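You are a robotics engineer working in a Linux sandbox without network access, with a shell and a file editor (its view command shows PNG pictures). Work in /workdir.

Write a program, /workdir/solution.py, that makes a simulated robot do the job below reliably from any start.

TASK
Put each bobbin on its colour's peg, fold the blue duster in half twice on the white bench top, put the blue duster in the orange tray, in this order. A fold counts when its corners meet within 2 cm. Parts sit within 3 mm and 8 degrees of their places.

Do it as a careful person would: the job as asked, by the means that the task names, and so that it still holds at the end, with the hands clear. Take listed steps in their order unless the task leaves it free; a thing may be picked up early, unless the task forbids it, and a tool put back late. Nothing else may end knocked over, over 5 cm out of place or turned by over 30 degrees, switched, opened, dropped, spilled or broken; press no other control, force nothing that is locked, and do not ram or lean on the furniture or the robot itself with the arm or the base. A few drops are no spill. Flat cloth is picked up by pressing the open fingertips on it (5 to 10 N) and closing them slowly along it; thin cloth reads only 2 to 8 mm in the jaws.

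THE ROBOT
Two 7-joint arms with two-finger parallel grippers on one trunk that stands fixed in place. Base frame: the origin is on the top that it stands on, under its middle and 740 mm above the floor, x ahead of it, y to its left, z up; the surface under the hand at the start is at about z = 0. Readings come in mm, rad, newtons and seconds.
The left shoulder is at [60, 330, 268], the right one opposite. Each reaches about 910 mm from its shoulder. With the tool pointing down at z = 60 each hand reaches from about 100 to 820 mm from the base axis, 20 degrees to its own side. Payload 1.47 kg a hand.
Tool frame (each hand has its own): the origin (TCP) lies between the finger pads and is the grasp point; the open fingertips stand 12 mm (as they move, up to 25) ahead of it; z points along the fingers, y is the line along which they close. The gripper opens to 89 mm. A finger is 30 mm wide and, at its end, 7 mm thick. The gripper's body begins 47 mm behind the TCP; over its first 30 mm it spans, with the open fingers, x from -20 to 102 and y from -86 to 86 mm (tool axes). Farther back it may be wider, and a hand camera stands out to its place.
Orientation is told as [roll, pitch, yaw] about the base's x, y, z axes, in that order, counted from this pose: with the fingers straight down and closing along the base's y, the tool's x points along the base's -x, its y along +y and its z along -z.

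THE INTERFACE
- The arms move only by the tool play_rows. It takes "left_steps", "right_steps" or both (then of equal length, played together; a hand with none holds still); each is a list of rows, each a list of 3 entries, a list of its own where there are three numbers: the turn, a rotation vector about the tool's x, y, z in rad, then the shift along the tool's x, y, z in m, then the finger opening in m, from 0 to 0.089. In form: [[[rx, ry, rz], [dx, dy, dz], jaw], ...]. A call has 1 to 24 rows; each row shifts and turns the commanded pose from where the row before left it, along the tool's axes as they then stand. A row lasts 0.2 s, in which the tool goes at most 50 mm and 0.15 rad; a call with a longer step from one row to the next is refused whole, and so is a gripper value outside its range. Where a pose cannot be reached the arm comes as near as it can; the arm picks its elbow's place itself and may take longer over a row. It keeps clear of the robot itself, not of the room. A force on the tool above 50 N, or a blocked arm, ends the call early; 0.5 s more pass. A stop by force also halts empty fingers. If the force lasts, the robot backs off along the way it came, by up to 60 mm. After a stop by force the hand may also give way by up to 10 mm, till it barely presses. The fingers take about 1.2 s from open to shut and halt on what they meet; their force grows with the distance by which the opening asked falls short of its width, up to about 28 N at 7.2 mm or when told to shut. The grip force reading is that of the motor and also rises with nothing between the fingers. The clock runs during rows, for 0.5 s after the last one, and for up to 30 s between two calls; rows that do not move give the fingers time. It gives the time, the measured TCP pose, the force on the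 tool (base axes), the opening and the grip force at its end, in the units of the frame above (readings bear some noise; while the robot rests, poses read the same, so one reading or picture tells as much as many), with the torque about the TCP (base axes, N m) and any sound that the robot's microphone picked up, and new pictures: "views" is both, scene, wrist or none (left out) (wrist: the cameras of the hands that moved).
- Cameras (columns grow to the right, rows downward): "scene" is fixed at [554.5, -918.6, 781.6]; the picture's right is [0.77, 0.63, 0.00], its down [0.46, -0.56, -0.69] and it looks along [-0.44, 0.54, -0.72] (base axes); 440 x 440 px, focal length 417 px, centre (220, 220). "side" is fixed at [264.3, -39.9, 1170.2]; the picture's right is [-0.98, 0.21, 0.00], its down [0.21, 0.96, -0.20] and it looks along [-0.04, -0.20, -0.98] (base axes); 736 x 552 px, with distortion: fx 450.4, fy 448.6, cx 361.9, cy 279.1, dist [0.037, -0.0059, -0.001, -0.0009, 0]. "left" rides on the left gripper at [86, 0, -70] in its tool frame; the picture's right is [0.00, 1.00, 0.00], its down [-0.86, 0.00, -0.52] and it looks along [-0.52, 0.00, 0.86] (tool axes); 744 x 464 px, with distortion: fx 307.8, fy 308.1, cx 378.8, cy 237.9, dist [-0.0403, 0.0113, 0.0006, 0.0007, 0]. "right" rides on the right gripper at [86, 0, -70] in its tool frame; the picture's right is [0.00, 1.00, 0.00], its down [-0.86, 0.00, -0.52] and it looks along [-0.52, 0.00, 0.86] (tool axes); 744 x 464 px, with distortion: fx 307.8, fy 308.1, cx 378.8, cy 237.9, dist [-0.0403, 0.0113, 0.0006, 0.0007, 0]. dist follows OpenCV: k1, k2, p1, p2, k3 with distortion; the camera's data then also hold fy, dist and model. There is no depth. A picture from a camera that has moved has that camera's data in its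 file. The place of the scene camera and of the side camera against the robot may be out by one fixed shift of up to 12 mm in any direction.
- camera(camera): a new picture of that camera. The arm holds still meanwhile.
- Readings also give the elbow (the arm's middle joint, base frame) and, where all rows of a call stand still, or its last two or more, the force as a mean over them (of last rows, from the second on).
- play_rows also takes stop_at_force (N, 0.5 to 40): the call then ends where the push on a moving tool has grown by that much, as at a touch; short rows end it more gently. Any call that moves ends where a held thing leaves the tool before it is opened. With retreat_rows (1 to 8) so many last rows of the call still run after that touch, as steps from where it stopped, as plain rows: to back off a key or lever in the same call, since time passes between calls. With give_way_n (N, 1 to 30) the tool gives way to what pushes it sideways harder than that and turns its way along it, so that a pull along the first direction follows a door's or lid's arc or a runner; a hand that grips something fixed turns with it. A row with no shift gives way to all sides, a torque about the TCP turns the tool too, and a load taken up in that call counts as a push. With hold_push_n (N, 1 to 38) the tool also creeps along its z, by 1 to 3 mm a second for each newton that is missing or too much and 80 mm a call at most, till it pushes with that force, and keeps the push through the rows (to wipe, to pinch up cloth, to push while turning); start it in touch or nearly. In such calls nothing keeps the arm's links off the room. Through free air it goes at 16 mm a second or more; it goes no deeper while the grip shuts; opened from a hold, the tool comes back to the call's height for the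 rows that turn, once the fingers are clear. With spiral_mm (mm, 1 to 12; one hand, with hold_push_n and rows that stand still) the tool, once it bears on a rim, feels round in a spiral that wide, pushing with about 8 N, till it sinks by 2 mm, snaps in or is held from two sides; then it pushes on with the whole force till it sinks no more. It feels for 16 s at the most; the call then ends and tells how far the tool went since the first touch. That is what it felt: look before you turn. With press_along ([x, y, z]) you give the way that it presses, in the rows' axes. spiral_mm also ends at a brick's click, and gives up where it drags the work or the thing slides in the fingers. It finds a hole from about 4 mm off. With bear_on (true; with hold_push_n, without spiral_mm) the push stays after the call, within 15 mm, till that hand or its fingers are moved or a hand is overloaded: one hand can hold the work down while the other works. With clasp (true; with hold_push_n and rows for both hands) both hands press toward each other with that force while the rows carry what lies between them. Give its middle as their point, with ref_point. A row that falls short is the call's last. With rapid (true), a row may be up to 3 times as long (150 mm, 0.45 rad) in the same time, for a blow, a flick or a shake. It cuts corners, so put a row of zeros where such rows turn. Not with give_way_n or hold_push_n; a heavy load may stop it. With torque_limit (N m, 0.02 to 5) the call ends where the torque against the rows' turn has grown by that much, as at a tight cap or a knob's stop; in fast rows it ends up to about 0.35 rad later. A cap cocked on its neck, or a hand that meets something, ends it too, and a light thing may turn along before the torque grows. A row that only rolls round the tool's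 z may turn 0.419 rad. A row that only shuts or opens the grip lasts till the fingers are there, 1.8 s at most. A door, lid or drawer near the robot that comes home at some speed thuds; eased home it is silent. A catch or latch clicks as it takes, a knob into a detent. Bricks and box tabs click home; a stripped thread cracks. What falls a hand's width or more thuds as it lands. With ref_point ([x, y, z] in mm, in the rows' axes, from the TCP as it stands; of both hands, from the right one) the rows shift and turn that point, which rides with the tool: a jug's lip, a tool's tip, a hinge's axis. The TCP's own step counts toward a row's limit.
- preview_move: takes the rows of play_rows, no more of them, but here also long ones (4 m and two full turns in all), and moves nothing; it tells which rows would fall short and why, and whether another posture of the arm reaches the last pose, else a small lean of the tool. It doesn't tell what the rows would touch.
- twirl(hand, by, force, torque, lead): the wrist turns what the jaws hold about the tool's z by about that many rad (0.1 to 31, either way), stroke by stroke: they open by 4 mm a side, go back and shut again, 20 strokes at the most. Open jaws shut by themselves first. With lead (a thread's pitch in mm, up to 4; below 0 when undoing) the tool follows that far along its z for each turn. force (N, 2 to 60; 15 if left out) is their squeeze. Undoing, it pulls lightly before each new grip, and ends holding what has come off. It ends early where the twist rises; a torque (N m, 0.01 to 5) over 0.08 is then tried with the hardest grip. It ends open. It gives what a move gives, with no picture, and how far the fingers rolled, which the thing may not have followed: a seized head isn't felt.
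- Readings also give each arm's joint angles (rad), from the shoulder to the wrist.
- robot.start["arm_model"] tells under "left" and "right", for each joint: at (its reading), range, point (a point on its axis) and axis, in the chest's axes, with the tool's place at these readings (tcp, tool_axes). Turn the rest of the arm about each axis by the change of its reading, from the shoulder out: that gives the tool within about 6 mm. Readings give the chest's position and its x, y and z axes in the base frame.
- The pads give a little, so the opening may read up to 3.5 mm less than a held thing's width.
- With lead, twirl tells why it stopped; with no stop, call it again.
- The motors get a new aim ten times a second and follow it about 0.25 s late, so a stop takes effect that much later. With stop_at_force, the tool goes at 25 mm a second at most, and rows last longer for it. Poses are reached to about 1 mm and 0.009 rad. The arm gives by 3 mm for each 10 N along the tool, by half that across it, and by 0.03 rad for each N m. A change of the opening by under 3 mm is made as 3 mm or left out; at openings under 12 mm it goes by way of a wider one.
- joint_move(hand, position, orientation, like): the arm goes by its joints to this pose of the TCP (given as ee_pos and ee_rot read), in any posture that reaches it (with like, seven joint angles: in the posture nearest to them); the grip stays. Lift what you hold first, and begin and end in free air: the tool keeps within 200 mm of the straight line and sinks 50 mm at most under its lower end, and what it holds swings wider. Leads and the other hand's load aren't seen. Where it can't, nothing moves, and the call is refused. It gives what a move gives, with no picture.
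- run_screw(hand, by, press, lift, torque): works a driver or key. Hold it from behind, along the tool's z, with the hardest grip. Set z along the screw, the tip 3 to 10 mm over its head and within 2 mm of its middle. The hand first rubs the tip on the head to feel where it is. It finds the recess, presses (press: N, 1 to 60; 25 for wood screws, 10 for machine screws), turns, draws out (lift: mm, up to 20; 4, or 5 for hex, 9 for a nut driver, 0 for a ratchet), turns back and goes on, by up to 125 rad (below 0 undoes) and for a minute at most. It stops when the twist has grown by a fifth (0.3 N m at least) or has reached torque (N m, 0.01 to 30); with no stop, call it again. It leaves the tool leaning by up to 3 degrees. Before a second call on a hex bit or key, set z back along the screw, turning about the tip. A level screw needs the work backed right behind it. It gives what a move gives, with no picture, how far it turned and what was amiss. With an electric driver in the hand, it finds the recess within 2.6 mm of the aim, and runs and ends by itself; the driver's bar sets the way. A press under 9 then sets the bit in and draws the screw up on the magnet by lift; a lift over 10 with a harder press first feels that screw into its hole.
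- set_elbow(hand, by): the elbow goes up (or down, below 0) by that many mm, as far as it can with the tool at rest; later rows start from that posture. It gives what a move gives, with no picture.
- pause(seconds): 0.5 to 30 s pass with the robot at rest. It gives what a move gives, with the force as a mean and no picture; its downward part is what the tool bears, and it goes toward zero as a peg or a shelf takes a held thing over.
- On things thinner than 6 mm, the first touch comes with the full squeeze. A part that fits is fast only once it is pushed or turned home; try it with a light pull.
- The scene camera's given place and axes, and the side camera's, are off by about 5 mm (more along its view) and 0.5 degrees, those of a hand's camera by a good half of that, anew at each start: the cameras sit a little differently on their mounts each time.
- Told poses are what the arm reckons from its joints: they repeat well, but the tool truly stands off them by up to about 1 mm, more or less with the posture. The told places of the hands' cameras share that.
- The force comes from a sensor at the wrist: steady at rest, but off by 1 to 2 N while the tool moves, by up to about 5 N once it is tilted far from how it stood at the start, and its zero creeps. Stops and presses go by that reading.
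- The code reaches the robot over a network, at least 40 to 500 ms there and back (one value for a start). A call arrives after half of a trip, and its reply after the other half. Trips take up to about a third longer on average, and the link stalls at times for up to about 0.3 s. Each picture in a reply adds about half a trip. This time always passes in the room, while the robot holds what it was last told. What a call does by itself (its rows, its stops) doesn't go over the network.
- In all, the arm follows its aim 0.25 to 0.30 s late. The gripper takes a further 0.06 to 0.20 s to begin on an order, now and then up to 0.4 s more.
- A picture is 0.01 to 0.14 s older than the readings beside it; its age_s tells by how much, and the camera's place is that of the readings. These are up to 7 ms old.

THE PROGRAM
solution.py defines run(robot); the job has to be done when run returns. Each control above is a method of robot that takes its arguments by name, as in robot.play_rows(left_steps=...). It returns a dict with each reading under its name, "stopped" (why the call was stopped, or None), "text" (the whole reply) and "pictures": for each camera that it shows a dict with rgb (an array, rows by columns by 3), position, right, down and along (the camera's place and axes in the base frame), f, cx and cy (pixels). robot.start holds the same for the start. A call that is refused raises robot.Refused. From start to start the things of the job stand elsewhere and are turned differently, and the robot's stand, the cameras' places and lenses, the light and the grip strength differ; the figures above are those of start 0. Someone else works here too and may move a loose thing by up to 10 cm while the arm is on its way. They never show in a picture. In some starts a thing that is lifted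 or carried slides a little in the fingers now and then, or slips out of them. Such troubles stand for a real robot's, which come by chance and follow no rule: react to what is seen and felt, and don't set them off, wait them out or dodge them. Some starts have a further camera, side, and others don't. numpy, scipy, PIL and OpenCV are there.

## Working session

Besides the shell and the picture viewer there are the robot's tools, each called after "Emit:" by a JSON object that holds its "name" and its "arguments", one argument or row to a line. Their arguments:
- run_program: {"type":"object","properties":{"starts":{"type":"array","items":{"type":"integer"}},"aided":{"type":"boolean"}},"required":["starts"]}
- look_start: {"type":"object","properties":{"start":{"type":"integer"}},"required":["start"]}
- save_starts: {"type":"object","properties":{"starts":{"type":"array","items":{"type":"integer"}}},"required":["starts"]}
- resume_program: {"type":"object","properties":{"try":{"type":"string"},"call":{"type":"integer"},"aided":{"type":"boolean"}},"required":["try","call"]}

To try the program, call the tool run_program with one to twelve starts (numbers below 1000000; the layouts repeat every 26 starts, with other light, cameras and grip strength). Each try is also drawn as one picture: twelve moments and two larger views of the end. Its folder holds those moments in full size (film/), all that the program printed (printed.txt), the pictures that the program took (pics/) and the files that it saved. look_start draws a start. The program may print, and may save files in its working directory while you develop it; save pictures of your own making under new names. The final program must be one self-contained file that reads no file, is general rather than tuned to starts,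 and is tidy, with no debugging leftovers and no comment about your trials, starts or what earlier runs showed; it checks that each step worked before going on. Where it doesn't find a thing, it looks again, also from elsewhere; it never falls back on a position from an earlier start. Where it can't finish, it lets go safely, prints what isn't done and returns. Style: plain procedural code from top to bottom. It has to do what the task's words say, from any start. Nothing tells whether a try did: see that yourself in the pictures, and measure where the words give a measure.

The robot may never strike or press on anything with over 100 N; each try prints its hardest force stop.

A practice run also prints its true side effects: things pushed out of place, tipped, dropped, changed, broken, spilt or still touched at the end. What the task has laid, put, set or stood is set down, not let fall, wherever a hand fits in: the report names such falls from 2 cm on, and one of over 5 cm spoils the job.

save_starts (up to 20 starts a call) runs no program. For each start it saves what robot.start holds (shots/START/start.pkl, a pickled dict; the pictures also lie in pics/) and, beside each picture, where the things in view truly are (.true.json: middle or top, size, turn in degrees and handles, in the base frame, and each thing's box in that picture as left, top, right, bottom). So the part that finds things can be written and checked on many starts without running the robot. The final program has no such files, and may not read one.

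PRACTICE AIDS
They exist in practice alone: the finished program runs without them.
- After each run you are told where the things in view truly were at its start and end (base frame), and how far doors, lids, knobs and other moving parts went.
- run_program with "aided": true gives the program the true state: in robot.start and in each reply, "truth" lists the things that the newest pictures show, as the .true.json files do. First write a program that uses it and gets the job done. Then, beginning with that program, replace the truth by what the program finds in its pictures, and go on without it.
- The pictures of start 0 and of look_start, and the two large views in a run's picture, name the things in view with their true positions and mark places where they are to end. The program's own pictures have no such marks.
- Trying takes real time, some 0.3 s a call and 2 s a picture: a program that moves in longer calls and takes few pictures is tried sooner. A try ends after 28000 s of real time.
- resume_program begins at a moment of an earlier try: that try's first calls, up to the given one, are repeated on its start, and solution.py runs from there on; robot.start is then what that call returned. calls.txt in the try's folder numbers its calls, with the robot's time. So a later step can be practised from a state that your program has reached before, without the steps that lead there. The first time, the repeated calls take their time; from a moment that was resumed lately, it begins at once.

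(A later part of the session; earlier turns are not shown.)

```bash
cd /workdir; cat src/60_fold.py src/90_main.py src/40_cloth_see.py
```

```text
# ---------------------------------------------------------------- folding

def within(tip, back, aside):
    """The point so far behind a corner, and so far in from the duster's side."""
    return tip + (-back, aside * np.sign(now["duster y"] - tip[1]))


def look_by_edge(hand):
    """A view from a hand; if its camera has not been measured, the bench's edge puts it right."""
    view = look(hand)
    if not now[hand + " camera"].any() and view["place"][0] < now["edge"]:
        error = see_front(view) - now["edge"]
        view["place"][0] -= error if abs(error) < 10 else 0
    return view


def ends_seen(tips, reach, blunt=np.inf):
    """The corner that each hand's camera sees near its tip; None if one is missing or too blunt."""
    corners = {}
    for hand, tip in tips.items():
        duster = see_duster(look_by_edge(hand))
        corners[hand] = duster and square_corner(duster, tip, np.sign(tip - (now["edge"] - 130, now["duster y"])), reach)
    trace("ends", now["edge"], corners)
    cloth_log("ends")
    found = all(corner and corner[1] <= blunt for corner in corners.values())
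    return {hand: corner[0] for hand, corner in corners.items()} if found else None


def on_bench(tips):
    """Whether the corners end short of the edge, so that none can be hanging over it."""
    return all(tip[0] < now["edge"] - 3 for tip in tips.values())


def pressing(hand, tip, z):
    """The pose of the nearly shut fingers over the cloth just behind a front corner."""
    return at(within(tip, 42, 20), z + FINGER_REACH), pointing(180 + 90 * side_of(hand)), 12.0


def slide(tips, goals):
    """Presses on front corners and slides them to their goals. Gives where they are then seen, or None."""
    move({hand: [pressing(hand, tip, 26)] for hand, tip in tips.items()}, 20.0)
    move({hand: [pressing(hand, tip, -3)] for hand, tip in tips.items()}, 5.0, stop_at_force=2)
    move({hand: [(None, None, None)] for hand in tips}, least=3, hold_push_n=3)
    move({hand: [pressing(hand, goal, grip_of(hand)[2])] for hand, goal in goals.items()}, 6.0, hold_push_n=3)
    move({hand: [pressing(hand, goal, z) for z in (26, 90)] for hand, goal in goals.items()}, 20.0)
    return ends_seen(goals, 40)


def bring_to_edge(tips):
    """Slides front corners till they jut out over the edge; any that droop are first slid back. Gives where they are, or None."""
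    move({hand: [(None, None, 12.0)] for hand in tips})
    if not all(travel(hand, *pressing(hand, tips[hand], 90)[:2]) for hand in HANDS[::-1] if hand in tips):
        return None
    tips = ends_seen(tips, 40)
    for _ in range(4):
        if tips and not on_bench(tips):
            tips = slide(tips, {hand: tip - (45, 0) for hand, tip in tips.items()})
        elif tips:
            ends = np.array(list(tips.values()))
            y, half = ends[:, 1].mean(), norm(ends[0] - ends[-1]) / 2
            tips = slide(tips, {hand: vec(now["edge"] + JUT, y + side_of(hand) * half) for hand in tips})
            if tips and all(tip[0] > now["edge"] - 1 for tip in tips.values()):
                return {hand: vec(now["edge"] + JUT, tip[1]) for hand, tip in tips.items()}
    return None


def on_lower_finger(point, axes, jaw):
    """The tool's pose and opening that put the end of the lower finger's pad at a point."""
    reach = FINGER_REACH - 13 * (jaw / OPEN) ** 2.6
    return point - reach * axes[:, 2] + jaw / 2 * np.sign(axes[2, 1]) * axes[:, 1], axes, jaw


def scooping_way(hand, tip):
    """How a hand brings a finger up under a corner that juts out, close by the edge, and shuts on it; or None."""
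    x, y = within(tip, BITE, ASIDE)
    for slant in (10, 25, 35, 45):
        yaw, bow = 180 + (90 + slant) * side_of(hand), -BOW * side_of(hand)
        axes, face = pointing(yaw, 0, bow), now["edge"] + 4 + 15 * np.sin(np.radians(slant))
        way = [on_lower_finger(vec(*point), axes, jaw) for *point, jaw in (
            (face + 32, y, 40, 76), (face + 32, y, -32, 76), (face, y, -32, 76), (face, y, 7, 76),
            (x, y, 7, 76), (x, y, 7, 50), (x, y, 7, 25), (x, y, 7, 0), (x, y, 7, 0))]
        if posture(hand, way[1][0] + (12, 0, 0), axes) is not None:
            now[hand + " turn"] = vec(yaw, bow, 0)
            return way
    return None


def scoop(tips):
    """Brings front corners to the edge and takes them by their faces. Tells whether all are held."""
    tips = bring_to_edge(tips)
    if not tips:
        return False
    ways = {hand: scooping_way(hand, tip) for hand, tip in tips.items()}
    move({hand: [(None, None, 76.0)] for hand in ways})
    if not all(way and travel(hand, *way[0][:2], lowest=60) for hand, way in ways.items()):
        return False
    if move({hand: way[1:5] for hand, way in ways.items()}, stop_at_force=6):
        return False
    move({hand: way[5:] for hand, way in ways.items()}, least=3)
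    cloth_log("scooped")
    return all(holds_cloth(hand) for hand in ways)


def lift_hem(swing):
    """Lifts the held corners and swings the fingers down. Gives half the distance of the hands, or None."""
    held = carry({hand: [shifted(hand, -15, 0, 110) + (0, 0, 0, 0, 0, swing)] for hand in HANDS}, 20.0)
    return (grip_of("left") - grip_of("right"))[1] / 2 if held else None


def slip_out(hands):
    """Lifts the upper fingers, and draws the lower ones out from under what they hold."""
    for out in (0, 36):
        ways = {}
        for hand in hands:
            axes = axes_of(hand)
            end = place_of(hand) - on_lower_finger(np.zeros(3), axes, now[hand + " jaw"])[0]
            ways[hand] = [on_lower_finger(end - at(out * unit(axes[:2, 2]), 0), axes, 30.0)]
        move(ways, least=5)
    carry({hand: [shifted(hand, z=25), shifted(hand, 0, 90 * side_of(hand), 100)] for hand in hands})
    cloth_log("left")


def lay_on(places, way, turns):
    """Brings the held corners down on their places, coming along a way and turning the hands. Tells whether they were still held."""
    held = carry({hand: [(*(places[hand] - short * way), z, *(turns[hand] + share * (grip_of(hand)[3:] - turns[hand])))
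                         for short, z, share in ((35, 60, 0.4), (8, 22, 0), (0, 11, 0))] for hand in HANDS}, 10.0)
    cloth_log("placed")
    return held


def carry_hem(stations, y, half, step):
    """Takes the held hem through stations: how far behind the edge it is, and how high."""
    return carry({hand: [(now["edge"] - back, y + side_of(hand) * half, z, *grip_of(hand)[3:]) for back, z in stations]
                  for hand in HANDS}, step)


def front_corners(duster):
    """The ends of the duster's front side, for the left and the right hand."""
    return dict(zip(HANDS, quadrangle_of(duster)))


def lies_open(duster):
    """Whether a whole side of the duster lies toward the front, with a square corner at each end and room to press on it."""
    tips = front_corners(duster)
    for hand, tip in tips.items():
        corner, finger = square_corner(duster, tip, vec(1, side_of(hand)), 25), tip - (42, 0)
        trace("open", hand, duster["area"] / DUSTER ** 2, tip, corner)
        if not corner or corner[1] > BLUNT + 3 or norm(finger - foot(hand)) < 220 or on_holder(finger, 40):
            return False
    return duster["area"] > 0.45 * DUSTER ** 2 and (tips["left"] - tips["right"])[1] > DUSTER - 50


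def fold_first(duster):
    """Hangs the duster from its front corners, draws it in over the edge, and lays these corners on the free ones.

    If a corner is not as it should be, they are laid down short, for the free ones to be taken next. Tells whether it folded.
    """
    tips = front_corners(duster)
    hang = 2 * DUSTER - side_along(duster, tips["left"] - tips["right"]) - BITE
    half = scoop(tips) and lift_hem(BOW)
    y = now["duster y"] = min(beside_tray(0), -210)
    if not half or not carry_hem([(-45, hang + 30)], y, half - 2, 25.0):
        return False
    now["robot"].pause(seconds=2.0)
    cloth_log("hangs")
    clean = all(gap_of(hand) < ONE_LAYER for hand in HANDS)
    draws = [[(120, 230), (235, height), (245, 165), (170, 160), (115, 115)] for height in (244, 260, 280)]
    for stations in [[(-55, hang - 120)] + draws[0]] + draws[1:]:
        if not carry_hem(stations, y, half - 2, 17.0):
            return False
        tips = ends_seen({hand: vec(now["edge"] - 35, y + side_of(hand) * DUSTER / 2) for hand in HANDS}, 80, BLUNT)
        if not tips or on_bench(tips):
            break
    span = norm(tips["left"] - tips["right"]) if tips and on_bench(tips) else 0
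    clean = clean and span > DUSTER - 25 and abs(span - 2 * (half + ASIDE)) < 22
    trace("clean", clean, span, 2 * (half + ASIDE))
    y = (tips["left"][1] + tips["right"][1]) / 2 if clean else y
    places = {hand: vec(tips[hand][0] - 22 if clean else now["edge"] - 170, y + side_of(hand) * (half - 1)) for hand in HANDS}
    held = lay_on(places, vec(1, 0), {hand: grip_of(hand)[3:] * (1, 1, 0) for hand in HANDS})
    slip_out(HANDS)
    return held and clean


def take_left_side(duster):
    """The right hand takes the two left corners, and the left hand the fold's end behind them. Gives the left hand's bite, or None."""
    front_left, _, _, back_left = quadrangle_of(duster)
    if not scoop({"right": front_left}) or not ONE_LAYER < gap_of("right") < 6 or not carry({"right": [shifted("right", z=6)]}, 8.0):
        return None
    now["left turn"], end = vec(0, 0, 0), {"left": back_left + (now["edge"] + JUT - front_left[0], 0)}
    for jaw in END_JAWS:
        go("left", jaw=jaw)
        end = end and travel("left", at(end["left"] + (10, 0), HOVER), pointing(0)) and ends_seen(end, 60)
        if end and pinch("left", end["left"] + (13, 5 - jaw / 2), vec(0, -1), 0, jaw, 8.0, jaw / 2):
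            return jaw - 5
    return None


def fold_second(duster):
    """Lifts the left side of the halved duster, which draws the rest near, and turns it over. Tells whether it folded."""
    bite = take_left_side(duster)
    if not bite:
        return False
    top = min(now["tray"][1] - TRAY_HALF + 5, 10)
    left, right = grip_of("left"), grip_of("right")
    span, x = right[0] - left[0], max(front_corners(duster)["right"][0] - BITE, now["edge"] - 75)
    path = (((left[1] + top) / 2, 100, right[3:]), (top, 225, (150, 15, -35)), (top - 20, 165, (180, 0, -45)),
            (top - 65, 160, (210, -15, -35)), (top - 120, 115, (240, -30, -20)))
    if not carry({"left": [(x - span, y, z, 0) for y, z, _ in path],
                  "right": [(x, y + (bite - ASIDE) * share, z, *turn) for (y, z, turn), share in zip(path, (0.7, 0, 0, -0.5, -0.7))]}, 16.0):
        return False
    now["duster y"] = top - 120
    tips = ends_seen({"left": vec(x - span, top - 230), "right": vec(x + BITE, top - 230)}, 80)
    if not tips:
        return False
    ahead = unit(tips["right"] - tips["left"])
    place = tips["right"] - 19 * ahead + 16 * across(ahead)
    held = lay_on({"left": place - (span - 1) * ahead + (0.7 * bite - ASIDE) * across(ahead), "right": place}, -across(ahead),
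                  {"left": vec(heading(ahead), 0, 0), "right": vec(275, -BOW, 0)})
    slip_out(["right"])
    let_go(["left"], 40.0)
    return held


def lay_in_tray(duster):
    """Takes the folded duster by its front corners, sets its back down at the tray's back and lays it forward."""
    front_left, front_right, back_right, back_left = quadrangle_of(duster)
    depth = (front_left + front_right - back_left - back_right)[0] / 2 - BITE
    half = scoop(front_corners(duster)) and all(3 < gap_of(hand) < 10 for hand in HANDS) and lift_hem(30)
    if not half or not all(carry_hem([(60, depth + 70)], y, half, 25.0) for y in (now["duster y"], now["tray"][1])):
        return
    for hand in HANDS:
        now["reading"] = now["robot"].set_elbow(hand=hand, by=100)
    for ahead, z in ((70, depth + 70), (10, depth + 60)):
        x, y = max(now["tray"][0] - TRAY_HALF + 30, 150), now["tray"][1]
        if not carry_hem([(now["edge"] - x - ahead, z)], y, half, 20.0):
            return
        tray = see_tray([look(hand) for hand in HANDS])
        now["tray"] = now["tray"] if tray is None else tray
    cloth_log("over tray")
    x, y = max(now["tray"][0] - TRAY_HALF + 30, 150), now["tray"][1]
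    now["duster y"] = y
    carry({hand: [(x + 10, y + side_of(hand) * half, depth + 60, *grip_of(hand)[3:])]
           + [(x + (depth - 5) * cosine, y + side_of(hand) * half, TRAY_FLOOR + 10 + (depth - 15) * sine, *grip_of(hand)[3:5], 20 + 10 * sine)
              for cosine, sine in map(toward, (85, 65, 45, 25, 10, 0))] for hand in HANDS}, 12.0)
    cloth_log("in tray")
    slip_out(HANDS)


def is_folded(duster, folds):
    """Whether the duster has the outline that so many folds give it."""
    corners = quadrangle_of(duster)
    sides = np.linalg.norm(corners - np.roll(corners, -1, axis=0), axis=1)
    fill = duster["area"] / cv2.contourArea(corners.astype(np.float32))
    wide, deep = (side_along(duster, way) for way in (corners[0] - corners[1], across(corners[0] - corners[1])))
    excess = sides - vec(wide / folds, deep / 2, wide / folds, deep / 2)
    trace("outline", folds, corners.round().tolist(), excess, fill)
    low, high = ((-22, -18, -22, -18), (16, 11, 26, 11)) if folds == 1 else (-32, 24)
    return np.all((excess > low) & (excess < high)) and abs(fill - 1.05) < 0.12


def beyond_tray(duster):
    """How far each point of the duster's outline lies outside the tray."""
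    return np.abs((duster["outline"] - now["tray"][:2]) @ plane_turn(now["tray"][2])).max(axis=1) - TRAY_HALF


def fold_duster():
    """Looks at the duster and takes the next step, until it lies in the tray folded twice; a spoilt fold is done afresh."""
    find_tray()
    now["duster y"], folds, tries = now["tray"][1] - 350, 0, 0
    for _ in range(ROUNDS):
        duster = find_duster()
        if folds and not is_folded(duster, folds):
            folds, tries = 0, TRIES
        keep(f"folds{folds}_{_}")
        if folds == 2:
            find_tray()
            if beyond_tray(duster).max() < 6:
                return
        if tries >= TRIES or (folds == 0 and not lies_open(duster)) or (folds == 2 and beyond_tray(duster).min() < -20):
            spread(duster)
            folds, tries = 0, 0
        elif folds == 2:
            lay_in_tray(duster)
            tries += 1
        elif fold_second(duster) if folds else fold_first(duster):
            folds, tries = folds + 1, 0
        else:
            tries += 1
        put_down()
    raise GiveUp("the duster is not folded and in the tray")


# ---------------------------------------------------------------- the job

def begin(robot):
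    now.clear()
    now.update({"robot": robot, "reading": robot.start, "front": 500.0, "seated": [], "failed": [], "missed": [],
                "tray": vec(300, 200, 0)})
    read_arm_model(robot.start)
    for hand in HANDS:
        now[hand + " jaw"], now[hand + " turn"], now[hand + " camera"] = min(gap_of(hand), OPEN), np.zeros(3), np.zeros(6)


def let_go_safely():
    for hand in HANDS:
        if holds_bobbin(hand):
            go(hand, at(place_of(hand), 22), step=4.0, stop_at_force=4)
            release_bobbin(hand, 70.0)
    if "holder" in now:
        put_down()


def run(robot):
    begin(robot)
    try:
        put_bobbins(survey())
        keep('bobbins')
        fold_duster()
        print("Done: the bobbins are on their pegs, and the duster lies in the tray, folded twice.")
    except (GiveUp, robot.Refused) as reason:
        trace("GAVE UP", reason)
        undone = [f"the {colour} bobbin on its peg" for colour in COLOURS if colour not in now["seated"]]
        print(f"Stopped, as {reason}. Not done:", ", ".join(undone + ["the duster folded twice and in the tray"]))
        let_go_safely()


# ---------------------------------------------------------------- duster and tray in pictures

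def disc(diameter):
    return cv2.getStructuringElement(cv2.MORPH_ELLIPSE, (int(diameter) | 1,) * 2)


def see_duster(view, level=3.0, cell=1.5):
    """The duster's outline (counter-clockwise, a point every 1.5 mm), stripes and corners; None if it is not seen."""
    xy = grid((20, -950), (now["front"] + 120, 750), cell)
    colours, seen = sample(view, xy, level)
    red, green, blue = np.moveaxis(np.log(np.maximum(balanced(view, colours), 0.02)), -1, 0)
    tint, chill = (cv2.GaussianBlur(blue - other, (0, 0), 0.7) for other in (red, green))
    eye, free = view["place"], seen.copy()
    for height in (PLATE_TOP, PLATE_TOP + BOBBIN_HEIGHT):
        scale = (eye[2] - level) / (eye[2] - height)
        free &= np.linalg.norm(xy - eye[:2] - scale * (peg_of("blue") - eye[:2]), axis=2) > DISC_RADIUS * scale + 2
    dark = cv2.morphologyEx((free & (tint > 0.26) & (chill > 0.12)).astype(np.uint8), cv2.MORPH_OPEN, disc(2))
    distance = np.minimum(cv2.distanceTransform(1 - dark, cv2.DIST_L2, 3), 1000) * cell
    bench = seen & (distance > 15) & (distance < 45) & (green > -0.6) & (np.abs(tint) < 0.15)
    if not bench.any():
        return None
    pale = free & (distance < 13) & (tint > np.median(tint[bench]) + 0.1) & (chill > np.median(chill[bench]) + 0.055)
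    mask = cv2.morphologyEx(cv2.morphologyEx(dark | pale, cv2.MORPH_OPEN, disc(2)), cv2.MORPH_CLOSE, disc(8 / cell))
    contour = max(cv2.findContours(mask, cv2.RETR_EXTERNAL, cv2.CHAIN_APPROX_NONE)[0], key=cv2.contourArea, default=None)
    if contour is None or cv2.contourArea(contour) * cell ** 2 < 1500:
        return None
    cells = contour[::1 if cv2.contourArea(contour[..., ::-1].copy(), True) > 0 else -1, 0, ::-1]
    points = ndimage.gaussian_filter1d(xy[tuple(cells.T)], 0.8, axis=0, mode="wrap")
    lengths = np.concatenate([[0], np.cumsum(np.linalg.norm(np.diff(points, axis=0), axis=1))])
    stations = np.arange(0, lengths[-1], 1.5)
    outline = np.column_stack([np.interp(stations, lengths, c) for c in points.T])
    hidden = cv2.dilate((~seen).astype(np.uint8), disc(10 / cell))[tuple(cells.T)]
    slopes = (cv2.Sobel(tint, cv2.CV_32F, 0, 1) + 1j * cv2.Sobel(tint, cv2.CV_32F, 1, 0)) ** 2
    inner = cv2.erode(mask, disc(8 / cell)) > 0
    duster = {"outline": outline, "hidden": np.interp(stations, lengths, hidden) > 0,
              "inner": xy[inner], "slopes": slopes[inner], "area": cv2.contourArea(outline.astype(np.float32))}
    duster["middle"] = duster["inner"].mean(axis=0) if inner.any() else outline.mean(axis=0)
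    duster["corners"] = sorted(find_corners(duster), key=lambda corner: -corner["score"])
    return duster


def edge_from(points):
    """Fits the edge along points that lead away from a corner: a point on it, and its direction."""
    middle = points.mean(axis=0)
    direction = np.linalg.svd(points - middle)[2][0]
    return middle, direction * np.sign(direction @ (points[-1] - points[0]))


def find_corners(duster):
    """The outline's points; a point scores near 1 if it is sharp, square and in line with the stripes, as a true corner is."""
    outline = duster["outline"]
    before, after = outline - np.roll(outline, 10, axis=0), np.roll(outline, -10, axis=0) - outline
    bends = wrap(np.degrees(np.arctan2(after[:, 1], after[:, 0]) - np.arctan2(before[:, 1], before[:, 0])))
    for i in np.flatnonzero((bends > 40) & (bends == ndimage.maximum_filter1d(bends, 21, mode="wrap"))):
        if duster["hidden"].take(np.arange(i - 14, i + 15), mode="wrap").any():
            continue
        middles, edges = zip(*(edge_from(outline.take(i + way * np.arange(3, 19), axis=0, mode="wrap")) for way in (1, -1)))
        opening = wrap(heading(edges[1]) - heading(edges[0]))
        tip = outline[i]
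        if 30 < opening < 150:
            tip = middles[0] + edges[0] * np.linalg.solve(np.column_stack([edges[0], -edges[1]]), middles[1] - middles[0])[0]
        blunt = norm(tip - outline[i])
        slopes = duster["slopes"][np.linalg.norm(duster["inner"] - outline[i], axis=1) < 42]
        stripes = np.degrees(np.angle(slopes.sum())) / 2
        askew = np.mean([abs(wrap(4 * (heading(edge) - stripes))) / 4 for edge in edges])
        score = np.exp(-((opening - 90) / 25) ** 2 - (askew / 16) ** 2 - (max(blunt - 2.5, 0) / 2.5) ** 2)
        yield {"tip": tip if blunt < 6 else outline[i], "score": float(score),
               "inward": unit(unit(after[i]) - unit(before[i])) if score < 0.2 else unit(edges[0] + edges[1])}


def side_along(duster, direction):
    """The length of the duster's side that runs in a direction, told by the stripes."""
    crosses = abs(wrap(2 * heading(direction) - np.degrees(np.angle(duster["slopes"].sum())))) < 90
    return ACROSS_STRIPES if crosses else ALONG_STRIPES


def square_corner(duster, near, outward, reach):
    """The tip of a corner near a place that points a way (x, y), and how far it falls short of where its hems cross; or None."""
    outline = duster["outline"]
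    found = np.flatnonzero((np.linalg.norm(outline - near, axis=1) < reach) & ~duster["hidden"])
    if not len(found):
        return None
    apex = found[(outline[found] @ outward).argmax()]
    slopes = duster["slopes"][np.linalg.norm(duster["inner"] - outline[apex], axis=1) < 70]
    frame = plane_turn(wrap(2 * np.degrees(np.angle(slopes.sum()))) / 4) * outward
    local = (outline.take(apex + np.arange(-45, 46), axis=0, mode="wrap") - outline[apex]) @ frame
    hems = [local[(local[:, 1 - k] < -10) & (local[:, 1 - k] > -50) & (local[:, k] > local[:, 1 - k]), k] for k in (0, 1)]
    if min(map(len, hems)) < 8:
        return outline[apex], np.inf
    crossing, diagonal = outline[apex] + frame @ np.array([np.median(hem) for hem in hems]), unit(frame.sum(axis=1))
    short = (crossing - outline[apex]) @ diagonal
    return crossing - short / 2 * diagonal if abs(short) < BLUNT else outline[apex], short


def quadrangle_of(duster):
    """The four corners of a squarish outline: front left, front right, back right, back left."""
    facing = wrap(4 * cv2.minAreaRect(duster["outline"].astype(np.float32))[2]) / 4
    return np.array([duster["outline"][(duster["outline"] @ toward(facing + turn)).argmax()] for turn in (45, -45, -135, 135)])


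def see_front(view):
    """The x of the bench's very edge."""
    xy = grid((now["front"] - 25, view["place"][1] - 300), (now["front"] + 30, view["place"][1] + 300), 1.0)
    colours, seen = sample(view, xy, 0)
    shades = balanced(view, colours)
    drop = -np.diff(shades[:, seen.all(axis=0) & is_bare(shades[:8]).all(axis=0)].sum(axis=(1, 2)))
    weights = np.maximum(drop - drop.max() / 2, 1e-6)
    return float(weights @ (xy[1:, 0, 0] - 0.5) / weights.sum())


def see_tray(views):
    """The tray's middle and turn, if the pictures show all its sides; else None."""
    xy = grid((-50, -600), (now["front"] + 150, 800), 3.0)
    orange = np.zeros(xy.shape[:2], np.uint8)
    for view in views:
        colours, seen = sample(view, xy, TRAY_RIM)
        orange |= colour_fit(balanced(view, colours), "copper") * seen > 0.4
    orange[on_holder(xy, 40)] = 0
    _, labels, stats, _ = cv2.connectedComponentsWithStats(cv2.morphologyEx(orange, cv2.MORPH_OPEN, disc(2)))
    points = xy[(labels > 0) & (stats[labels, cv2.CC_STAT_AREA] > 300)]
    if not len(points):
        return None
    middle, size, turn = cv2.minAreaRect(points.astype(np.float32))
    trace("tray", middle, size, turn)
    return vec(*middle, wrap(4 * turn) / 4) if np.all(np.abs(np.array(size) - 2 * TRAY_HALF) < 25) else None
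```

```bash
cd /workdir; python3 dev/rel.py 042 | cut -c1-220; cat dev/e9.py dev/e10.py; cat dev/prelude.py
```

```text
F1 042_54  l: bite(13,12,16)/1.9 up(21,16,13) low(20,17,1) r: bite(13,13,14)/1.9 up(19,15,13) low(20,14,1)
F2 042_54 bite (15,15,11) (17,13,15) 2.9 held (13,-19,24) (16,-9,26) up (6,-29,18) (24,-15,7) low (25,-15,1) (28,-18,7)
F1 042_55  l: bite(5,12,10)/1.7 up(11,11,15) low r: bite(3,4,3)/2.4 up(19,15,8) low
F1 042_55  l: bite(9,19,16)/1.9 up(21,24,9) low(21,23,7) r: bite(15,12,17)/1.9 up(22,17,10) low(21,20,1)
F2 042_55 bite (13,13,9) (14,14,12) 2.9 held (11,-18,21) (12,-12,22) up (11,-32,3) (14,-30,3) low (38,-17,9) (33,-21,1)
F1 042_59  l: bite(-3,7,0)/2.5 up(0,6,10) low r: bite(6,3,8)/1.9 up(7,7,17) low
F1 042_59  l: bite(7,13,5)/8.7 up(11,12,7) low r: bite(12,12,14)/1.9 up(21,12,10) low
F1 042_59  l: bite(0,17,-1)/12.4 up(2,18,14) low r: bite(5,5,7)/1.9 up(8,8,15) low
F1 042_60  l: bite(12,13,14)/1.9 up(23,15,2) low(25,14,1) r: bite(17,11,18)/1.9 up(22,16,12) low(22,14,1)
F2 042_60 bite (16,13,14) (16,15,15) 2.8 held (15,-16,25) (15,-13,24) up (21,-29,6) (19,-28,1) low (24,-8,1) (26,-10,4)
F1 042_61  l: bite(16,6,16)/2.0 up(22,5,12) low(24,8,15) r: bite(11,5,-11)/2.5 up(-15,2,3) low(20,15,1)
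F1 042_61  l: bite(13,12,16)/2.0 up(15,8,9) low r: bite(13,12,15)/2.0 up(44,15,12) low
F1 042_61  l: bite(3,2,2)/2.5 up(9,-6,11) low r: bite(13,16,15)/2.0 up(28,16,13) low
F1 042_62  l: bite(13,15,15)/2.0 up(22,16,5) low(24,17,1) r: bite(13,14,15)/2.0 up(23,19,9) low(24,14,1)
F2 042_62 bite (17,14,13) (18,14,15) 2.8 held (16,-18,26) (16,-10,26) up (16,-24,16) (20,-20,2) low (22,-9,1) (21,-14,2)
F1 042_63  l: bite(15,14,16)/2.0 up(26,20,8) low(28,21,7) r: bite(15,7,17)/2.0 up(22,11,11) low(21,20,1)
F2 042_63 bite (16,13,8) (17,11,10) 2.8 held (11,-22,20) (12,-13,20) up (-25,-60,1) (-9,-67,1) low (36,-48,9) (36,-46,-5)
F1 042_63  l: bite(8,13,10)/1.7 up(6,7,10) low r: bite(1,7,1)/3.1 up(34,19,11) low
F1 042_63  l: bite(13,14,17)/2.0 up(20,19,4) low(17,23,4) r: bite(6,17,8)/1.7 up(13,24,8) low(16,25,2)
F1 042_65  l: bite(12,14,18)/2.0 up(19,17,9) low(18,18,1) r: bite(12,15,15)/2.0 up(20,19,10) low(20,15,4)
F1 042_66  l: bite(14,11,16)/2.0 up(-39,16,4) low(20,10,13) r: bite(19,-7,18)/2.0 up(-34,9,6) low(26,12,1)
F1 042_66  l: bite(10,14,16)/1.6 up(15,18,8) low(23,17,1) r: bite(14,8,16)/2.0 up(22,9,17) low(21,16,1)
F1 042_69  l: bite(12,13,17)/2.0 up(23,18,13) low(21,14,10) r: bite(13,12,15)/1.5 up(22,15,3) low(23,17,1)
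F2 042_69 bite (16,11,9) (18,9,13) 2.7 held (12,-20,21) (15,-11,23) up (-2,-33,1) (7,-27,3) low (17,-18,3) (18,-18,1)
F1 042_70  l: bite(14,13,18)/2.0 up(23,17,15) low(26,16,1) r: bite(17,11,18)/2.0 up(24,17,12) low(22,12,1)
F2 042_70 bite (17,10,10) (17,10,11) 3.2 held (11,-17,23) (12,-11,23) up (12,-10,20) (18,-15,4) low (20,-6,1) (21,-11,3)
def guard(f):
    def run(robot):
        try:
            f(robot)
        except Exception:
            import traceback
            trace("CRASH", traceback.format_exc())
    return run
def adopt():
    for hand in HANDS:
        now[hand + " jaw"] = 0.0 if gap_of(hand) < 12 else min(gap_of(hand), OPEN)
        yaw = heading(-across(axes_of(hand)[:2, 1])); outward = heading(place_of(hand)[:2] - foot(hand)) + 180
        now[hand + " turn"] = vec(outward + wrap(yaw - outward), 0, 0)
def spread_true():
    c = np.array(_TRUTH['blue duster']['own_corners'], float)
    return round(max(norm((a - b)[:2]) for a in c for b in c)), round(max(norm(a - b) for a in c for b in c))
BUDGET = 2500
class TimeUp(Exception): pass
_keep = keep
def keep(tag):
    _keep(tag)
    if _time.time() - _T0 > BUDGET - 300 * tag.startswith("folds0") and not tag.startswith("folds2") or _time.time() - _T0 > BUDGET + 300: raise TimeUp()
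_is_folded = is_folded
def is_folded(duster, folds):
    ok = _is_folded(duster, folds)
    if _TRUTH: trace("VERDICT", folds, ok, "pic", _PIC[0], "tray" if beyond_tray(duster).max() < 20 else "bench", spread_true())
    return ok
_run = run
@guard
def run(robot):
    try:
        _run(robot)
        if _TRUTH: trace("END", spread_true())
        while AGAIN and _time.time() - _T0 < BUDGET - 700 and len(now["seated"]) == 6:
            spread(find_duster()); put_down(); fold_duster()
            if _TRUTH: trace("END", spread_true())
    except TimeUp:
        trace("TIME UP")
AGAIN = True


import time as _time, pickle as _pickle
np.set_printoptions(precision=1, suppress=True, linewidth=200)
_T0 = _time.time()
def _fmt(a):
    if isinstance(a, (float, np.floating)): return f"{a:.2f}"
    if isinstance(a, (tuple, list)): return "(" + ", ".join(_fmt(b) for b in a) + ")"
    if isinstance(a, dict): return "{" + ", ".join(f"{k}: {_fmt(b)}" for k, b in a.items()) + "}"
    return str(a)
def trace(*a):
    if a[0][0] == '?' and not a[1]: return
    with open('log.txt', 'a') as f:
        print(f"[{now['reading']['clock']:.0f}|{_time.time()-_T0:.0f}|c{_N[0]}]", *[_fmt(b) for b in a], file=f)
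_N = [0]
_PIC = [0]
_CLOCK = [0]
_STATES = []
_TRUTH = {}
class Spy:
    def __init__(self, robot): self.r = robot; self.start = robot.start; self.Refused = robot.Refused; self.note(robot.start)
    def note(self, r):
        for t in (r.get('truth') or []): _TRUTH[t['name']] = t
    def __getattr__(self, name):
        f = getattr(self.r, name)
        def g(*a, **k):
            r = f(*a, **k); _N[0] += 1; self.note(r)
            if r.get('stopped') and 'as much as was asked' not in str(r['stopped']):
                trace("STOPPED", name, r['stopped'][:110], *[r.get(h + x) for h in HANDS for x in ('_ee_pos', '_contact_force', '_joint angles')])
            if name == 'camera':
                _PIC[0] += 1
                with open('cams.txt', 'a') as c: print(_PIC[0], _N[0], k['camera'], gap_of('left'), gap_of('right'), file=c)
            if 'clock' in r: _CLOCK[0] = r['clock']
            return r
        return g
def truth_log(tag, colour):
    t = _TRUTH.get(colour + ' wire bobbin')
    if t: trace("   truth", tag, t['centre'], t.get('tilt'), "peg", peg_of(colour), "H", _TRUTH['bobbin holder']['centre'], _TRUTH['bobbin holder']['yaw'])
_begin = begin
def begin(robot): _begin(Spy(robot))
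def cloth_truth():
    now["robot"].camera(camera="side")
    return _TRUTH.get('blue duster')
def cloth_log(tag, duster=None, scene=False):
    if duster: trace("   seen", 'pic', _PIC[0], 'area %.2f' % (duster['area'] / DUSTER ** 2), [(c['tip'].round().astype(int).tolist(), round(c['score'], 2)) for c in duster['corners'][:4]])
    if 'truth' not in now["robot"].start: return
    if not duster: now["robot"].camera(camera="scene")
    d = _TRUTH.get('blue duster')
    trace("   cloth", tag, np.array(d['own_corners']).round().astype(int).tolist(), d['lies_open'], 'top', int(d['top_z']),
          *[f"{h[0]}={(place_of(h) + 25 * axes_of(h)[:, 2]).round().astype(int).tolist()}/{gap_of(h)}" for h in HANDS if now[h + ' jaw'] < 70])
def keep(tag):
    with open(f'state_{tag}_{_N[0]}.pkl', 'wb') as f:
        _pickle.dump({'_clock': _CLOCK[0], '_tag': tag, **{k: v for k, v in now.items() if k not in ('robot', 'reading', 'survey')}}, f)
    trace("KEPT", tag, _CLOCK[0])
def restore():
    import base64, zlib
    clock = now['reading']['clock']
    if clock < 1: return None
    states = [_pickle.loads(zlib.decompress(base64.b64decode(s))) for s in _STATES]
    state = min(states, key=lambda s: abs(s['_clock'] - clock))
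    trace("RESTORED", state['_tag'], state['_clock'], clock)
    now.update({k: v for k, v in state.items() if k[0] != '_'})
    return state['_tag']
```

```bash
cd /workdir; cat src/10_arm.py; cat dev/l2.py
```

```text
# ---------------------------------------------------------------- arm model

def spin(axis, angle):
    k = np.array([[0, -axis[2], axis[1]], [axis[2], 0, -axis[0]], [-axis[1], axis[0], 0]])
    return np.eye(3) + np.sin(angle) * k + (1 - np.cos(angle)) * (k @ k)


def read_arm_model(start):
    for hand in HANDS:
        told = start["arm_model"][hand]
        axes = np.array(told["axis"], float)
        now[hand + " arm"] = {
            "at": np.array(told["at"]), "range": np.array(told["range"]), "point": np.array(told["point"]),
            "axis": axes / np.linalg.norm(axes, axis=1, keepdims=True), "tcp": np.array(told["tcp"]),
            "tool": np.array(told["tool_axes"]).T, "chest": np.array(start["chest position"], float)}


def foot(hand):
    """Where the arm stands on the bench."""
    return now[hand + " arm"]["point"][0][:2]


def forward(hand, joints):
    """Tool place, tool axes, and each joint's point and axis."""
    arm = now[hand + " arm"]
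    turn, shift, points, axes = np.eye(3), arm["chest"], [], []
    for axis, point, change in zip(arm["axis"], arm["point"], joints - arm["at"]):
        points.append(turn @ point + shift)
        axes.append(turn @ axis)
        step = spin(axis, change)
        shift = shift + turn @ (point - step @ point)
        turn = turn @ step
    return turn @ arm["tcp"] + shift, turn @ arm["tool"], np.array(points), np.array(axes)


def inverse(hand, place, axes, seed):
    """Joint angles for a pose, with the elbow swung as in the seed; None if out of reach."""
    joints, free = np.array(seed, float), [0, 1, 3, 4, 5, 6]
    limits = now[hand + " arm"]["range"]
    for _ in range(25):
        tcp, tool, points, joint_axes = forward(hand, joints)
        sine = np.cross(tool.T, axes.T).sum(axis=0) / 2
        twist = sine if np.trace(tool.T @ axes) > 2 else tool @ turn_between(tool, axes)
        error = np.concatenate([(place - tcp) / 300, twist])
        if norm(error) < 1e-3:
            joints = (joints + np.pi) % (2 * np.pi) - np.pi
            inside = np.all(joints > limits[:, 0] + 0.02) and np.all(joints < limits[:, 1] - 0.02)
            return joints if inside else None
        jacobian = np.vstack([np.cross(joint_axes, tcp - points).T / 300, joint_axes.T])[:, free]
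        step = jacobian.T @ np.linalg.solve(jacobian @ jacobian.T + 1e-3 * np.eye(6), error)
        joints[free] += step * min(1.0, 0.5 / np.abs(step).max())
    return None


HAND_BALLS = np.array([(0, 0, -115, 45), (0, 35, -70, 32), (0, -35, -70, 32), (86, 0, -82, 27), (50, 0, -115, 22),
                       (0, 42, -35, 20), (0, -42, -35, 20), (0, 22, 5, 17), (0, -22, 5, 17)], float)


def arm_balls(hand, joints):
    """Balls (x, y, z, radius) round the arm; the last ones, from the wrist on, make up the hand."""
    tcp, tool, points, axes = forward(hand, joints)
    shoulder, upper, elbow, wrist, flange = points[[0, 2, 3, 4, 6]]
    links = [((shoulder + upper) / 2, 65), (upper, 58), (elbow + 55 * axes[3], 65), (elbow - 55 * axes[3], 65),
             (0.7 * elbow + 0.3 * wrist, 62), (0.35 * elbow + 0.65 * wrist, 62),
             (wrist, 62), (flange - 90 * tool[:, 2], 50), (flange - 20 * tool[:, 2], 46)]
    links = np.array([(*centre, radius) for centre, radius in links])
    return np.vstack([links, np.column_stack([HAND_BALLS[:, :3] @ tool.T + tcp, HAND_BALLS[:, 3]])])


TRUNK_BALLS = np.array([(0, 0, 30, 52), (35, 0, 105, 36), (-20, 0, 105, 36), (-75, 0, 115, 38), (-140, 0, 960, 110)]
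                       + [(-(z - 100) / 6, 0, z, 22) for z in range(130, 900, 30)], float)


def gap_between(a, b):
    return float((np.linalg.norm(a[:, None, :3] - b[None, :, :3], axis=2) - a[:, None, 3] - b[None, :, 3]).min())


def clearance(hand, joints, other=None):
    """Least distance from the arm to the wall, the trunk, its own column and the other arm."""
    balls = arm_balls(hand, joints)
    column = np.array([(*foot(hand), z, 50) for z in (20, 60, 100, 140, 180)] + [(*foot(hand), 260, 46)])
    off_bench = np.maximum(balls[:12, 2], balls[:12, 0] - now["front"]) - balls[:12, 3]
    gaps = [(balls[:, 0] - balls[:, 3]).min() - (now["front"] - BENCH_DEPTH) - 5,
            gap_between(balls, TRUNK_BALLS), gap_between(balls[6:], column), off_bench.min()]
    if other is not None:
        gaps.append(gap_between(balls, other))
    return min(gaps)


def other_hand(hand):
    return HANDS[hand == "left"]


def other_balls(hand):
    return arm_balls(other_hand(hand), joints_of(other_hand(hand)))


def unfolded(joints):
    """Whether the arm is open enough for its elbow to swing either way, as it may in rows."""
    return joints[1] > -0.6 and joints[3] < 2.9


def posture(hand, place, axes, other=None, margin=8.0):
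    """A clear elbow-up posture for a pose, or None."""
    sense = now[hand + " arm"]["axis"][0][2]
    azimuth = heading((place - 200 * axes[:, 2])[:2] - foot(hand))
    roll = wrap(sense * (azimuth + 180 - heading(-across(axes[:2, 1]))))
    joints = inverse(hand, place, axes, vec(sense * np.radians(azimuth), -0.2, 0.0, 2.2, 0.0, 1.1, np.radians(roll)))
    return joints if joints is not None and clearance(hand, joints, other) > margin else None


# ---------------------------------------------------------------- moving

def place_of(hand):
    return np.array(now["reading"][hand + "_ee_pos"], float)


def axes_of(hand):
    return Rotation.from_euler("xyz", now["reading"][hand + "_ee_rot"]).as_matrix() @ DOWN


def joints_of(hand):
    return np.array(now["reading"][hand + "_joint angles"], float)


def gap_of(hand):
    return now["reading"][hand + "_finger_gap"]


def rows_along(hand, way, counts):
    """Rows through the way's (place, axes, opening) marks; None keeps a value."""
    place, axes, jaw, rows = place_of(hand), axes_of(hand), now[hand + " jaw"], []
    for (next_place, next_axes, next_jaw), count in zip(way, counts):
        shift = np.zeros(3) if next_place is None else (next_place - place) / count
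        turn = np.zeros(3) if next_axes is None else turn_between(axes, next_axes) / count
        for opening in np.linspace(jaw, jaw if next_jaw is None else next_jaw, count + 1)[1:]:
            rows.append([turn.tolist(), (axes.T @ shift / 1000).tolist(), float(opening) / 1000])
            place, axes, jaw = place + shift, axes @ Rotation.from_rotvec(turn).as_matrix(), opening
    return rows


def row_counts(ways, step, least):
    counts = np.full(len(next(iter(ways.values()))), least)
    for hand, way in ways.items():
        place, axes = place_of(hand), axes_of(hand)
        for i, (next_place, next_axes, _) in enumerate(way):
            next_place, next_axes = place if next_place is None else next_place, axes if next_axes is None else next_axes
            counts[i] = np.ceil(max(counts[i], norm(next_place - place) / step, norm(turn_between(axes, next_axes)) / 0.14))
            place, axes = next_place, next_axes
    return counts


def move(ways, step=45.0, least=1, **options):
    """Plays the hands' ways together. Returns why it was stopped, or None."""
    counts = row_counts(ways, step, least)
    rows = {hand: rows_along(hand, way, counts) for hand, way in ways.items()}
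    for first in range(0, counts.sum(), 24):
        steps = {hand + "_steps": rows[hand][first:first + 24] for hand in rows}
        now["reading"] = now["robot"].play_rows(**steps, **options)
        for hand in rows:
            now[hand + " jaw"] = steps[hand + "_steps"][-1][2] * 1000
        if now["reading"]["stopped"]:
            break
    return now["reading"]["stopped"]


def go(hand, place=None, axes=None, jaw=None, **options):
    return move({hand: [(place, axes, jaw)]}, **options)


def reachable(hand, way):
    """Whether the way can be played from where the hand is, with the arm clear."""
    joints = inverse(hand, *way[-1][:2], joints_of(hand))
    if joints is None or clearance(hand, joints) < 3:
        return False
    rows = rows_along(hand, way, [max(1, 20 // len(way))] * len(way))
    return "short" not in now["robot"].preview_move(**{hand + "_steps": rows})["text"]


def sweep_is_clear(hand, first, last, lowest):
    other = other_balls(hand)
    least = min(5.0, clearance(hand, first, other) - 2)
    for joints in np.linspace(first, last, int(np.abs(last - first).max() / 0.12) + 3)[1:-1]:
        if clearance(hand, joints, other) < least or forward(hand, joints)[0][2] < lowest:
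            return False
    return True


def travel(hand, place, axes, goal=None, lowest=None):
    """Takes the hand through free air to a pose, by its joints. Returns whether it got there."""
    other = other_balls(hand)
    goal = posture(hand, place, axes, other) if goal is None else goal
    if goal is None:
        return False
    first = joints_of(hand)
    lowest = min(place[2], place_of(hand)[2]) - 8 if lowest is None else lowest
    ends = []
    for joints in (first, goal):
        tcp, tool = forward(hand, joints)[:2]
        radial = tcp[:2] - foot(hand)
        detours = [at(foot(hand) + unit(radial) * reach, max(tcp[2], lowest) + lift) + vec(ahead, 0, 0)
                   for reach, lift, ahead in ((norm(radial), 70, 0), (360, 90, 0), (norm(radial), 70, 130), (330, 200, 100))]
        ends.append([q for q in (posture(hand, p, tool, other) for p in detours) if q is not None])
    routes = [[]] + [[q] for q in ends[0] + ends[1]] + [list(pair) for pair in itertools.product(*ends)]
    for route in routes:
        stations = [first] + route + [goal]
        if all(sweep_is_clear(hand, a, b, lowest) for a, b in zip(stations, stations[1:])):
            if all(sweep(hand, a, b) for a, b in zip(stations, stations[1:])):
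                return go(hand, place, axes) is None if norm(place_of(hand) - place) > 4 else True
            if norm(joints_of(hand) - first) > 0.05:
                return False
    return False


def sweep(hand, first, last):
    """Turns the joints evenly from one posture to another; rows take over where that is refused."""
    span = np.abs(last - first)[:6].max()
    tcp, tool = forward(hand, last)[:2]
    if span < 1.1:
        try:
            now["reading"] = now["robot"].joint_move(
                hand=hand, position=tcp.tolist(), like=last.tolist(),
                orientation=Rotation.from_matrix(tool @ DOWN).as_euler("xyz").tolist())
            trace("?sweep", now["reading"]["stopped"], tcp, np.round(joints_of(hand), 2).tolist())
            return not now["reading"]["stopped"]
        except now["robot"].Refused:
            trace("refused", hand, tcp, np.round(last, 2).tolist(), span)
            if span < 0.3:
                way = [(*forward(hand, joints)[:2], None) for joints in np.linspace(first, last, 4)[1:]]
                return reachable(hand, way) and not move({hand: way})
    middle = (first + last) / 2
    return sweep(hand, first, middle) and sweep(hand, middle, last)
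import sys,re,numpy as np
for s in sys.argv[1:]:
    for l in open(f'/workdir/runs/{s}/log.txt'):
        if re.search('touched|refused|tray \\(|KEPT|RESTORED|drift| seen ',l): continue
        l=re.sub(r'^\[(\d+)\|\d+\|c(\d+)\]\s+',r'c\2 ',l.rstrip()).replace(', ',',').replace('cloth ','').replace('.00','')
        print(re.sub(r'\s+',' ',l)[:165])
```

```bash
cd /workdir; for r in 034 035 036 037 038 039 040 041; do python3 dev/rel.py $r 2>/dev/null | grep F2 | cut -c1-200; done; diff <(cat dev/src_041/60_fold.py) src/60_fold.py
```

```text
F2 041_102 bite (18,8,17) (17,14,14) 2.8 held (17,-7,27) (16,-20,25) up (24,-13,2) (7,-21,8) low (26,-4,1) (21,-11,1)
F2 041_54 bite (4,7,4) (0,18,-21) 3.1 held (4,-4,15) (-16,-21,19) up (3,-17,5) (-23,-21,23) low (-6,-1,-58) (22,-16,-9)
F2 041_56 bite (18,8,13) (19,12,11) 3.5 held (14,-7,24) (13,-17,23) up (18,-17,3) (18,-20,13) low (28,-4,1) (26,-7,5)
9a10,18
> def look_by_edge(hand):
>     """A view from a hand; if its camera has not been measured, the bench's edge puts it right."""
>     view = look(hand)
>     if not now[hand + " camera"].any() and view["place"][0] < now["edge"]:
>         error = see_front(view) - now["edge"]
>         view["place"][0] -= error if abs(error) < 10 else 0
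>     return view
> 
> 
14c23
<         duster = see_duster(look(hand))
---
>         duster = see_duster(look_by_edge(hand))
21a31,35
> def on_bench(tips):
>     """Whether the corners end short of the edge, so that none can be hanging over it."""
>     return all(tip[0] < now["edge"] - 3 for tip in tips.values())
> 
> 
43,45c57,59
<     for _ in range(3):
<         if tips and any(tip[0] > now["edge"] + 3 for tip in tips.values()):
<             tips = slide(tips, {hand: tip - (40, 0) for hand, tip in tips.items()})
---
>     for _ in range(4):
>         if tips and not on_bench(tips):
>             tips = slide(tips, {hand: tip - (45, 0) for hand, tip in tips.items()})
50c64
<             if tips and all(tip[0] > now["edge"] + 5 for tip in tips.values()):
---
>             if tips and all(tip[0] > now["edge"] - 1 for tip in tips.values()):
131,133c145,152
<     """Whether more than half of the duster shows, with a long side toward the front."""
<     left, right = quadrangle_of(duster)[:2]
<     return duster["area"] > 0.52 * DUSTER ** 2 and left[1] - right[1] > 250 and abs(left[0] - right[0]) < 180
---
>     """Whether a whole side of the duster lies toward the front, with a square corner at each end and room to press on it."""
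>     tips = front_corners(duster)
>     for hand, tip in tips.items():
>         corner, finger = square_corner(duster, tip, vec(1, side_of(hand)), 25), tip - (42, 0)
>         trace("open", hand, duster["area"] / DUSTER ** 2, tip, corner)
>         if not corner or corner[1] > BLUNT + 3 or norm(finger - foot(hand)) < 220 or on_holder(finger, 40):
>             return False
>     return duster["area"] > 0.45 * DUSTER ** 2 and (tips["left"] - tips["right"])[1] > DUSTER - 50
150,152c169,171
<     carry_hem([(-55, hang - 120)], y, half - 2, 20.0)
<     for height in (232, 246):
<         if not carry_hem([(120, 230), (235, height), (245, 165), (170, 160), (115, 115)], y, half - 2, 17.0):
---
>     draws = [[(120, 230), (235, height), (245, 165), (170, 160), (115, 115)] for height in (244, 260, 280)]
>     for stations in [[(-55, hang - 120)] + draws[0]] + draws[1:]:
>         if not carry_hem(stations, y, half - 2, 17.0):
155c174
<         if not tips or all(tip[0] < now["edge"] - 3 for tip in tips.values()):
---
>         if not tips or on_bench(tips):
157c176
<     span = norm(tips["left"] - tips["right"]) if tips else 0
---
>     span = norm(tips["left"] - tips["right"]) if tips and on_bench(tips) else 0
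161c180
<     places = {hand: vec(tips[hand][0] - 24 if clean else now["edge"] - 170, y + side_of(hand) * (half - 2)) for hand in HANDS}
---
>     places = {hand: vec(tips[hand][0] - 22 if clean else now["edge"] - 170, y + side_of(hand) * (half - 1)) for hand in HANDS}
199c218
<     place = tips["right"] - 24 * ahead + 9 * across(ahead)
---
>     place = tips["right"] - 19 * ahead + 16 * across(ahead)
212c231
<     if not half or not carry_hem([(60, depth + 70)], now["duster y"], half, 25.0):
---
>     if not half or not all(carry_hem([(60, depth + 70)], y, half, 25.0) for y in (now["duster y"], now["tray"][1])):
214d232
<     carry_hem([(60, depth + 70)], now["tray"][1], half, 25.0)
238,239c256,260
<     trace("outline", folds, corners.round().tolist(), sides, fill)
<     return np.abs(sides - DUSTER / vec(folds, 2, folds, 2)).max() < 36 and abs(fill - 1.05) < 0.12
---
>     wide, deep = (side_along(duster, way) for way in (corners[0] - corners[1], across(corners[0] - corners[1])))
>     excess = sides - vec(wide / folds, deep / 2, wide / folds, deep / 2)
>     trace("outline", folds, corners.round().tolist(), excess, fill)
>     low, high = ((-22, -18, -22, -18), (16, 11, 26, 11)) if folds == 1 else (-32, 24)
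>     return np.all((excess > low) & (excess < high)) and abs(fill - 1.05) < 0.12
258c279
<             if beyond_tray(duster).max() < -4:
---
>             if beyond_tray(duster).max() < 6:
```

```bash
cd /workdir; python3 dev/l2.py 042_start63 | sed -n '/c287/,/c340/p' | cut -c1-200; cat dev/rel.py; ls runs/042_start63 runs/042_start63/film
```

```text
c287 survey ((493,-27,8),(485,-404,11),(484,-413,1),(495,-26,7)) 0.51 top 11
c287 outline 1 ((494,-24),(486,-410),(297,-412),(301,-17)) [-5. -0. 4.4 4.5] 1.03
c287 VERDICT 1 True pic 78 bench (387,387)
c290 ends 512.27 {right: ([495.3 -25.6],1.04)}
c291 ends ((493,-27,8),(485,-404,11),(484,-413,1),(495,-26,7)) 0.51 top 11 r=[452,-44,90]/12.3
c297 ends 512.27 {right: ([532.3 -28. ],2.69)}
c298 ends ((532,-28,2),(480,-409,11),(478,-418,1),(534,-31,1)) 0.51 top 11 r=[492,-46,89]/12.3
c303 scooped ((533,-34,17),(480,-409,11),(478,-418,1),(532,-32,15)) 0.51 top 22 r=[516,-45,7]/2.8
c308 ends 512.27 {left: ([342.6 3.4],2.52)}
c309 ends ((532,-34,24),(480,-409,11),(478,-418,1),(532,-32,21)) 0.51 top 27 l=[352,-17,93]/41.7 r=[516,-45,13]/2.8
c316 pinched left ((532,-34,23),(478,-408,11),(477,-418,1),(531,-32,21)) 0.50 top 27 l=[356,-34,6]/2.5 r=[515,-45,13]/2.8
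c320 ends 512.27 {left: ([ 309. -197.3],1.83),right: ([ 504. -195.1],5.37)}
c321 ends ((470,-140,127),(504,-185,11),(503,-194,1),(465,-147,128)) 0.25 top 130 l=[308,-109,116]/2.5 r=[466,-124,116]/2.8
c323 placed ((497,-192,20),(503,-193,11),(505,-199,1),(496,-201,20)) 0.23 top 36 l=[326,-173,11]/2.5 r=[485,-179,10]/2.8
c327 left ((472,-247,10),(520,-228,9),(521,-225,-5),(464,-248,8)) 0.24 top 35 l=[326,-173,10]/2.5 r=[511,-267,120]/29.7
c340 survey ((476,-246,1),(521,-227,9),(521,-225,-5),(460,-239,1)) 0.25 top 43
import sys,re,glob,ast,numpy as np
exec(open('/workdir/dev/l5.py').read().split("for s in sys.argv")[0])
for s in sys.argv[1:]:
  for d in sorted(glob.glob(f'/workdir/runs/{s}_*')):
    P=[(p,l) for l in open(d+'/log.txt') for p in [parse(l)] if p]
    for k,((tag,c,op,h),l) in enumerate(P):
        if tag!='placed': continue
        nxt=[p for p,_ in P[k:] if p[0]=='survey']
        if not nxt or len(h)<2: continue
        e=nxt[0][1]; sc=[p for p,_ in P[:k] if p[0]=='scooped'][-1]
        name=d.split('/')[-1].replace('start','')
        f=lambda a:'(%d,%d,%d)'%tuple(a)
        if len(sc[3])==2:
            out=''
            for hand,sg in (('l',1),('r',-1)):
                i=np.linalg.norm(sc[1]-sc[3][hand][0],axis=1).argmin(); g=h[hand][0]*[1,1,0]
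                j=[j for j in np.argsort(np.linalg.norm((e-e[i])[:,:2],axis=1)) if j!=i][0]
                out+=f" {hand}: bite{f((sc[1][i]-sc[3][hand][0])*[1,sg,1])}/{h[hand][1]} up{f((e[i]-g)*[1,sg,1])} low{f((e[j]-g)*[1,sg,1]) if np.linalg.norm(e[j]-g)<90 else ''}"
            print('F1',name,out)
        else:
            o=np.argsort(np.linalg.norm(sc[1]-sc[3]['r'][0],axis=1)); g=h['r'][0]*[1,1,0]
            print('F2',name,'bite',*[f(sc[1][i]-sc[3]['r'][0]) for i in o[:2]],h['r'][1],'held',*[f(c[i]-g) for i in o[:2]],'up',*[f(e[i]-g) for i in o[:2]],'low',*[f(e[i]-g) for i in o[2:]])
runs/042_start63:
calls.txt
cams.txt
film
film.png
log.txt
pics
printed.txt
solution.py
state_bobbins_137.pkl
state_folds0_0_144.pkl
state_folds0_1_241.pkl
state_folds0_3_340.pkl
state_folds0_4_437.pkl
state_folds0_5_487.pkl
state_folds0_6_538.pkl
state_folds1_2_287.pkl

runs/042_start63/film:
00_0s.png
01_82s.png
02_218s.png
03_349s.png
04_496s.png
05_547s.png
06_677s.png
07_796s.png
08_830s.png
09_871s.png
10_917s.png
11_941s.png
```

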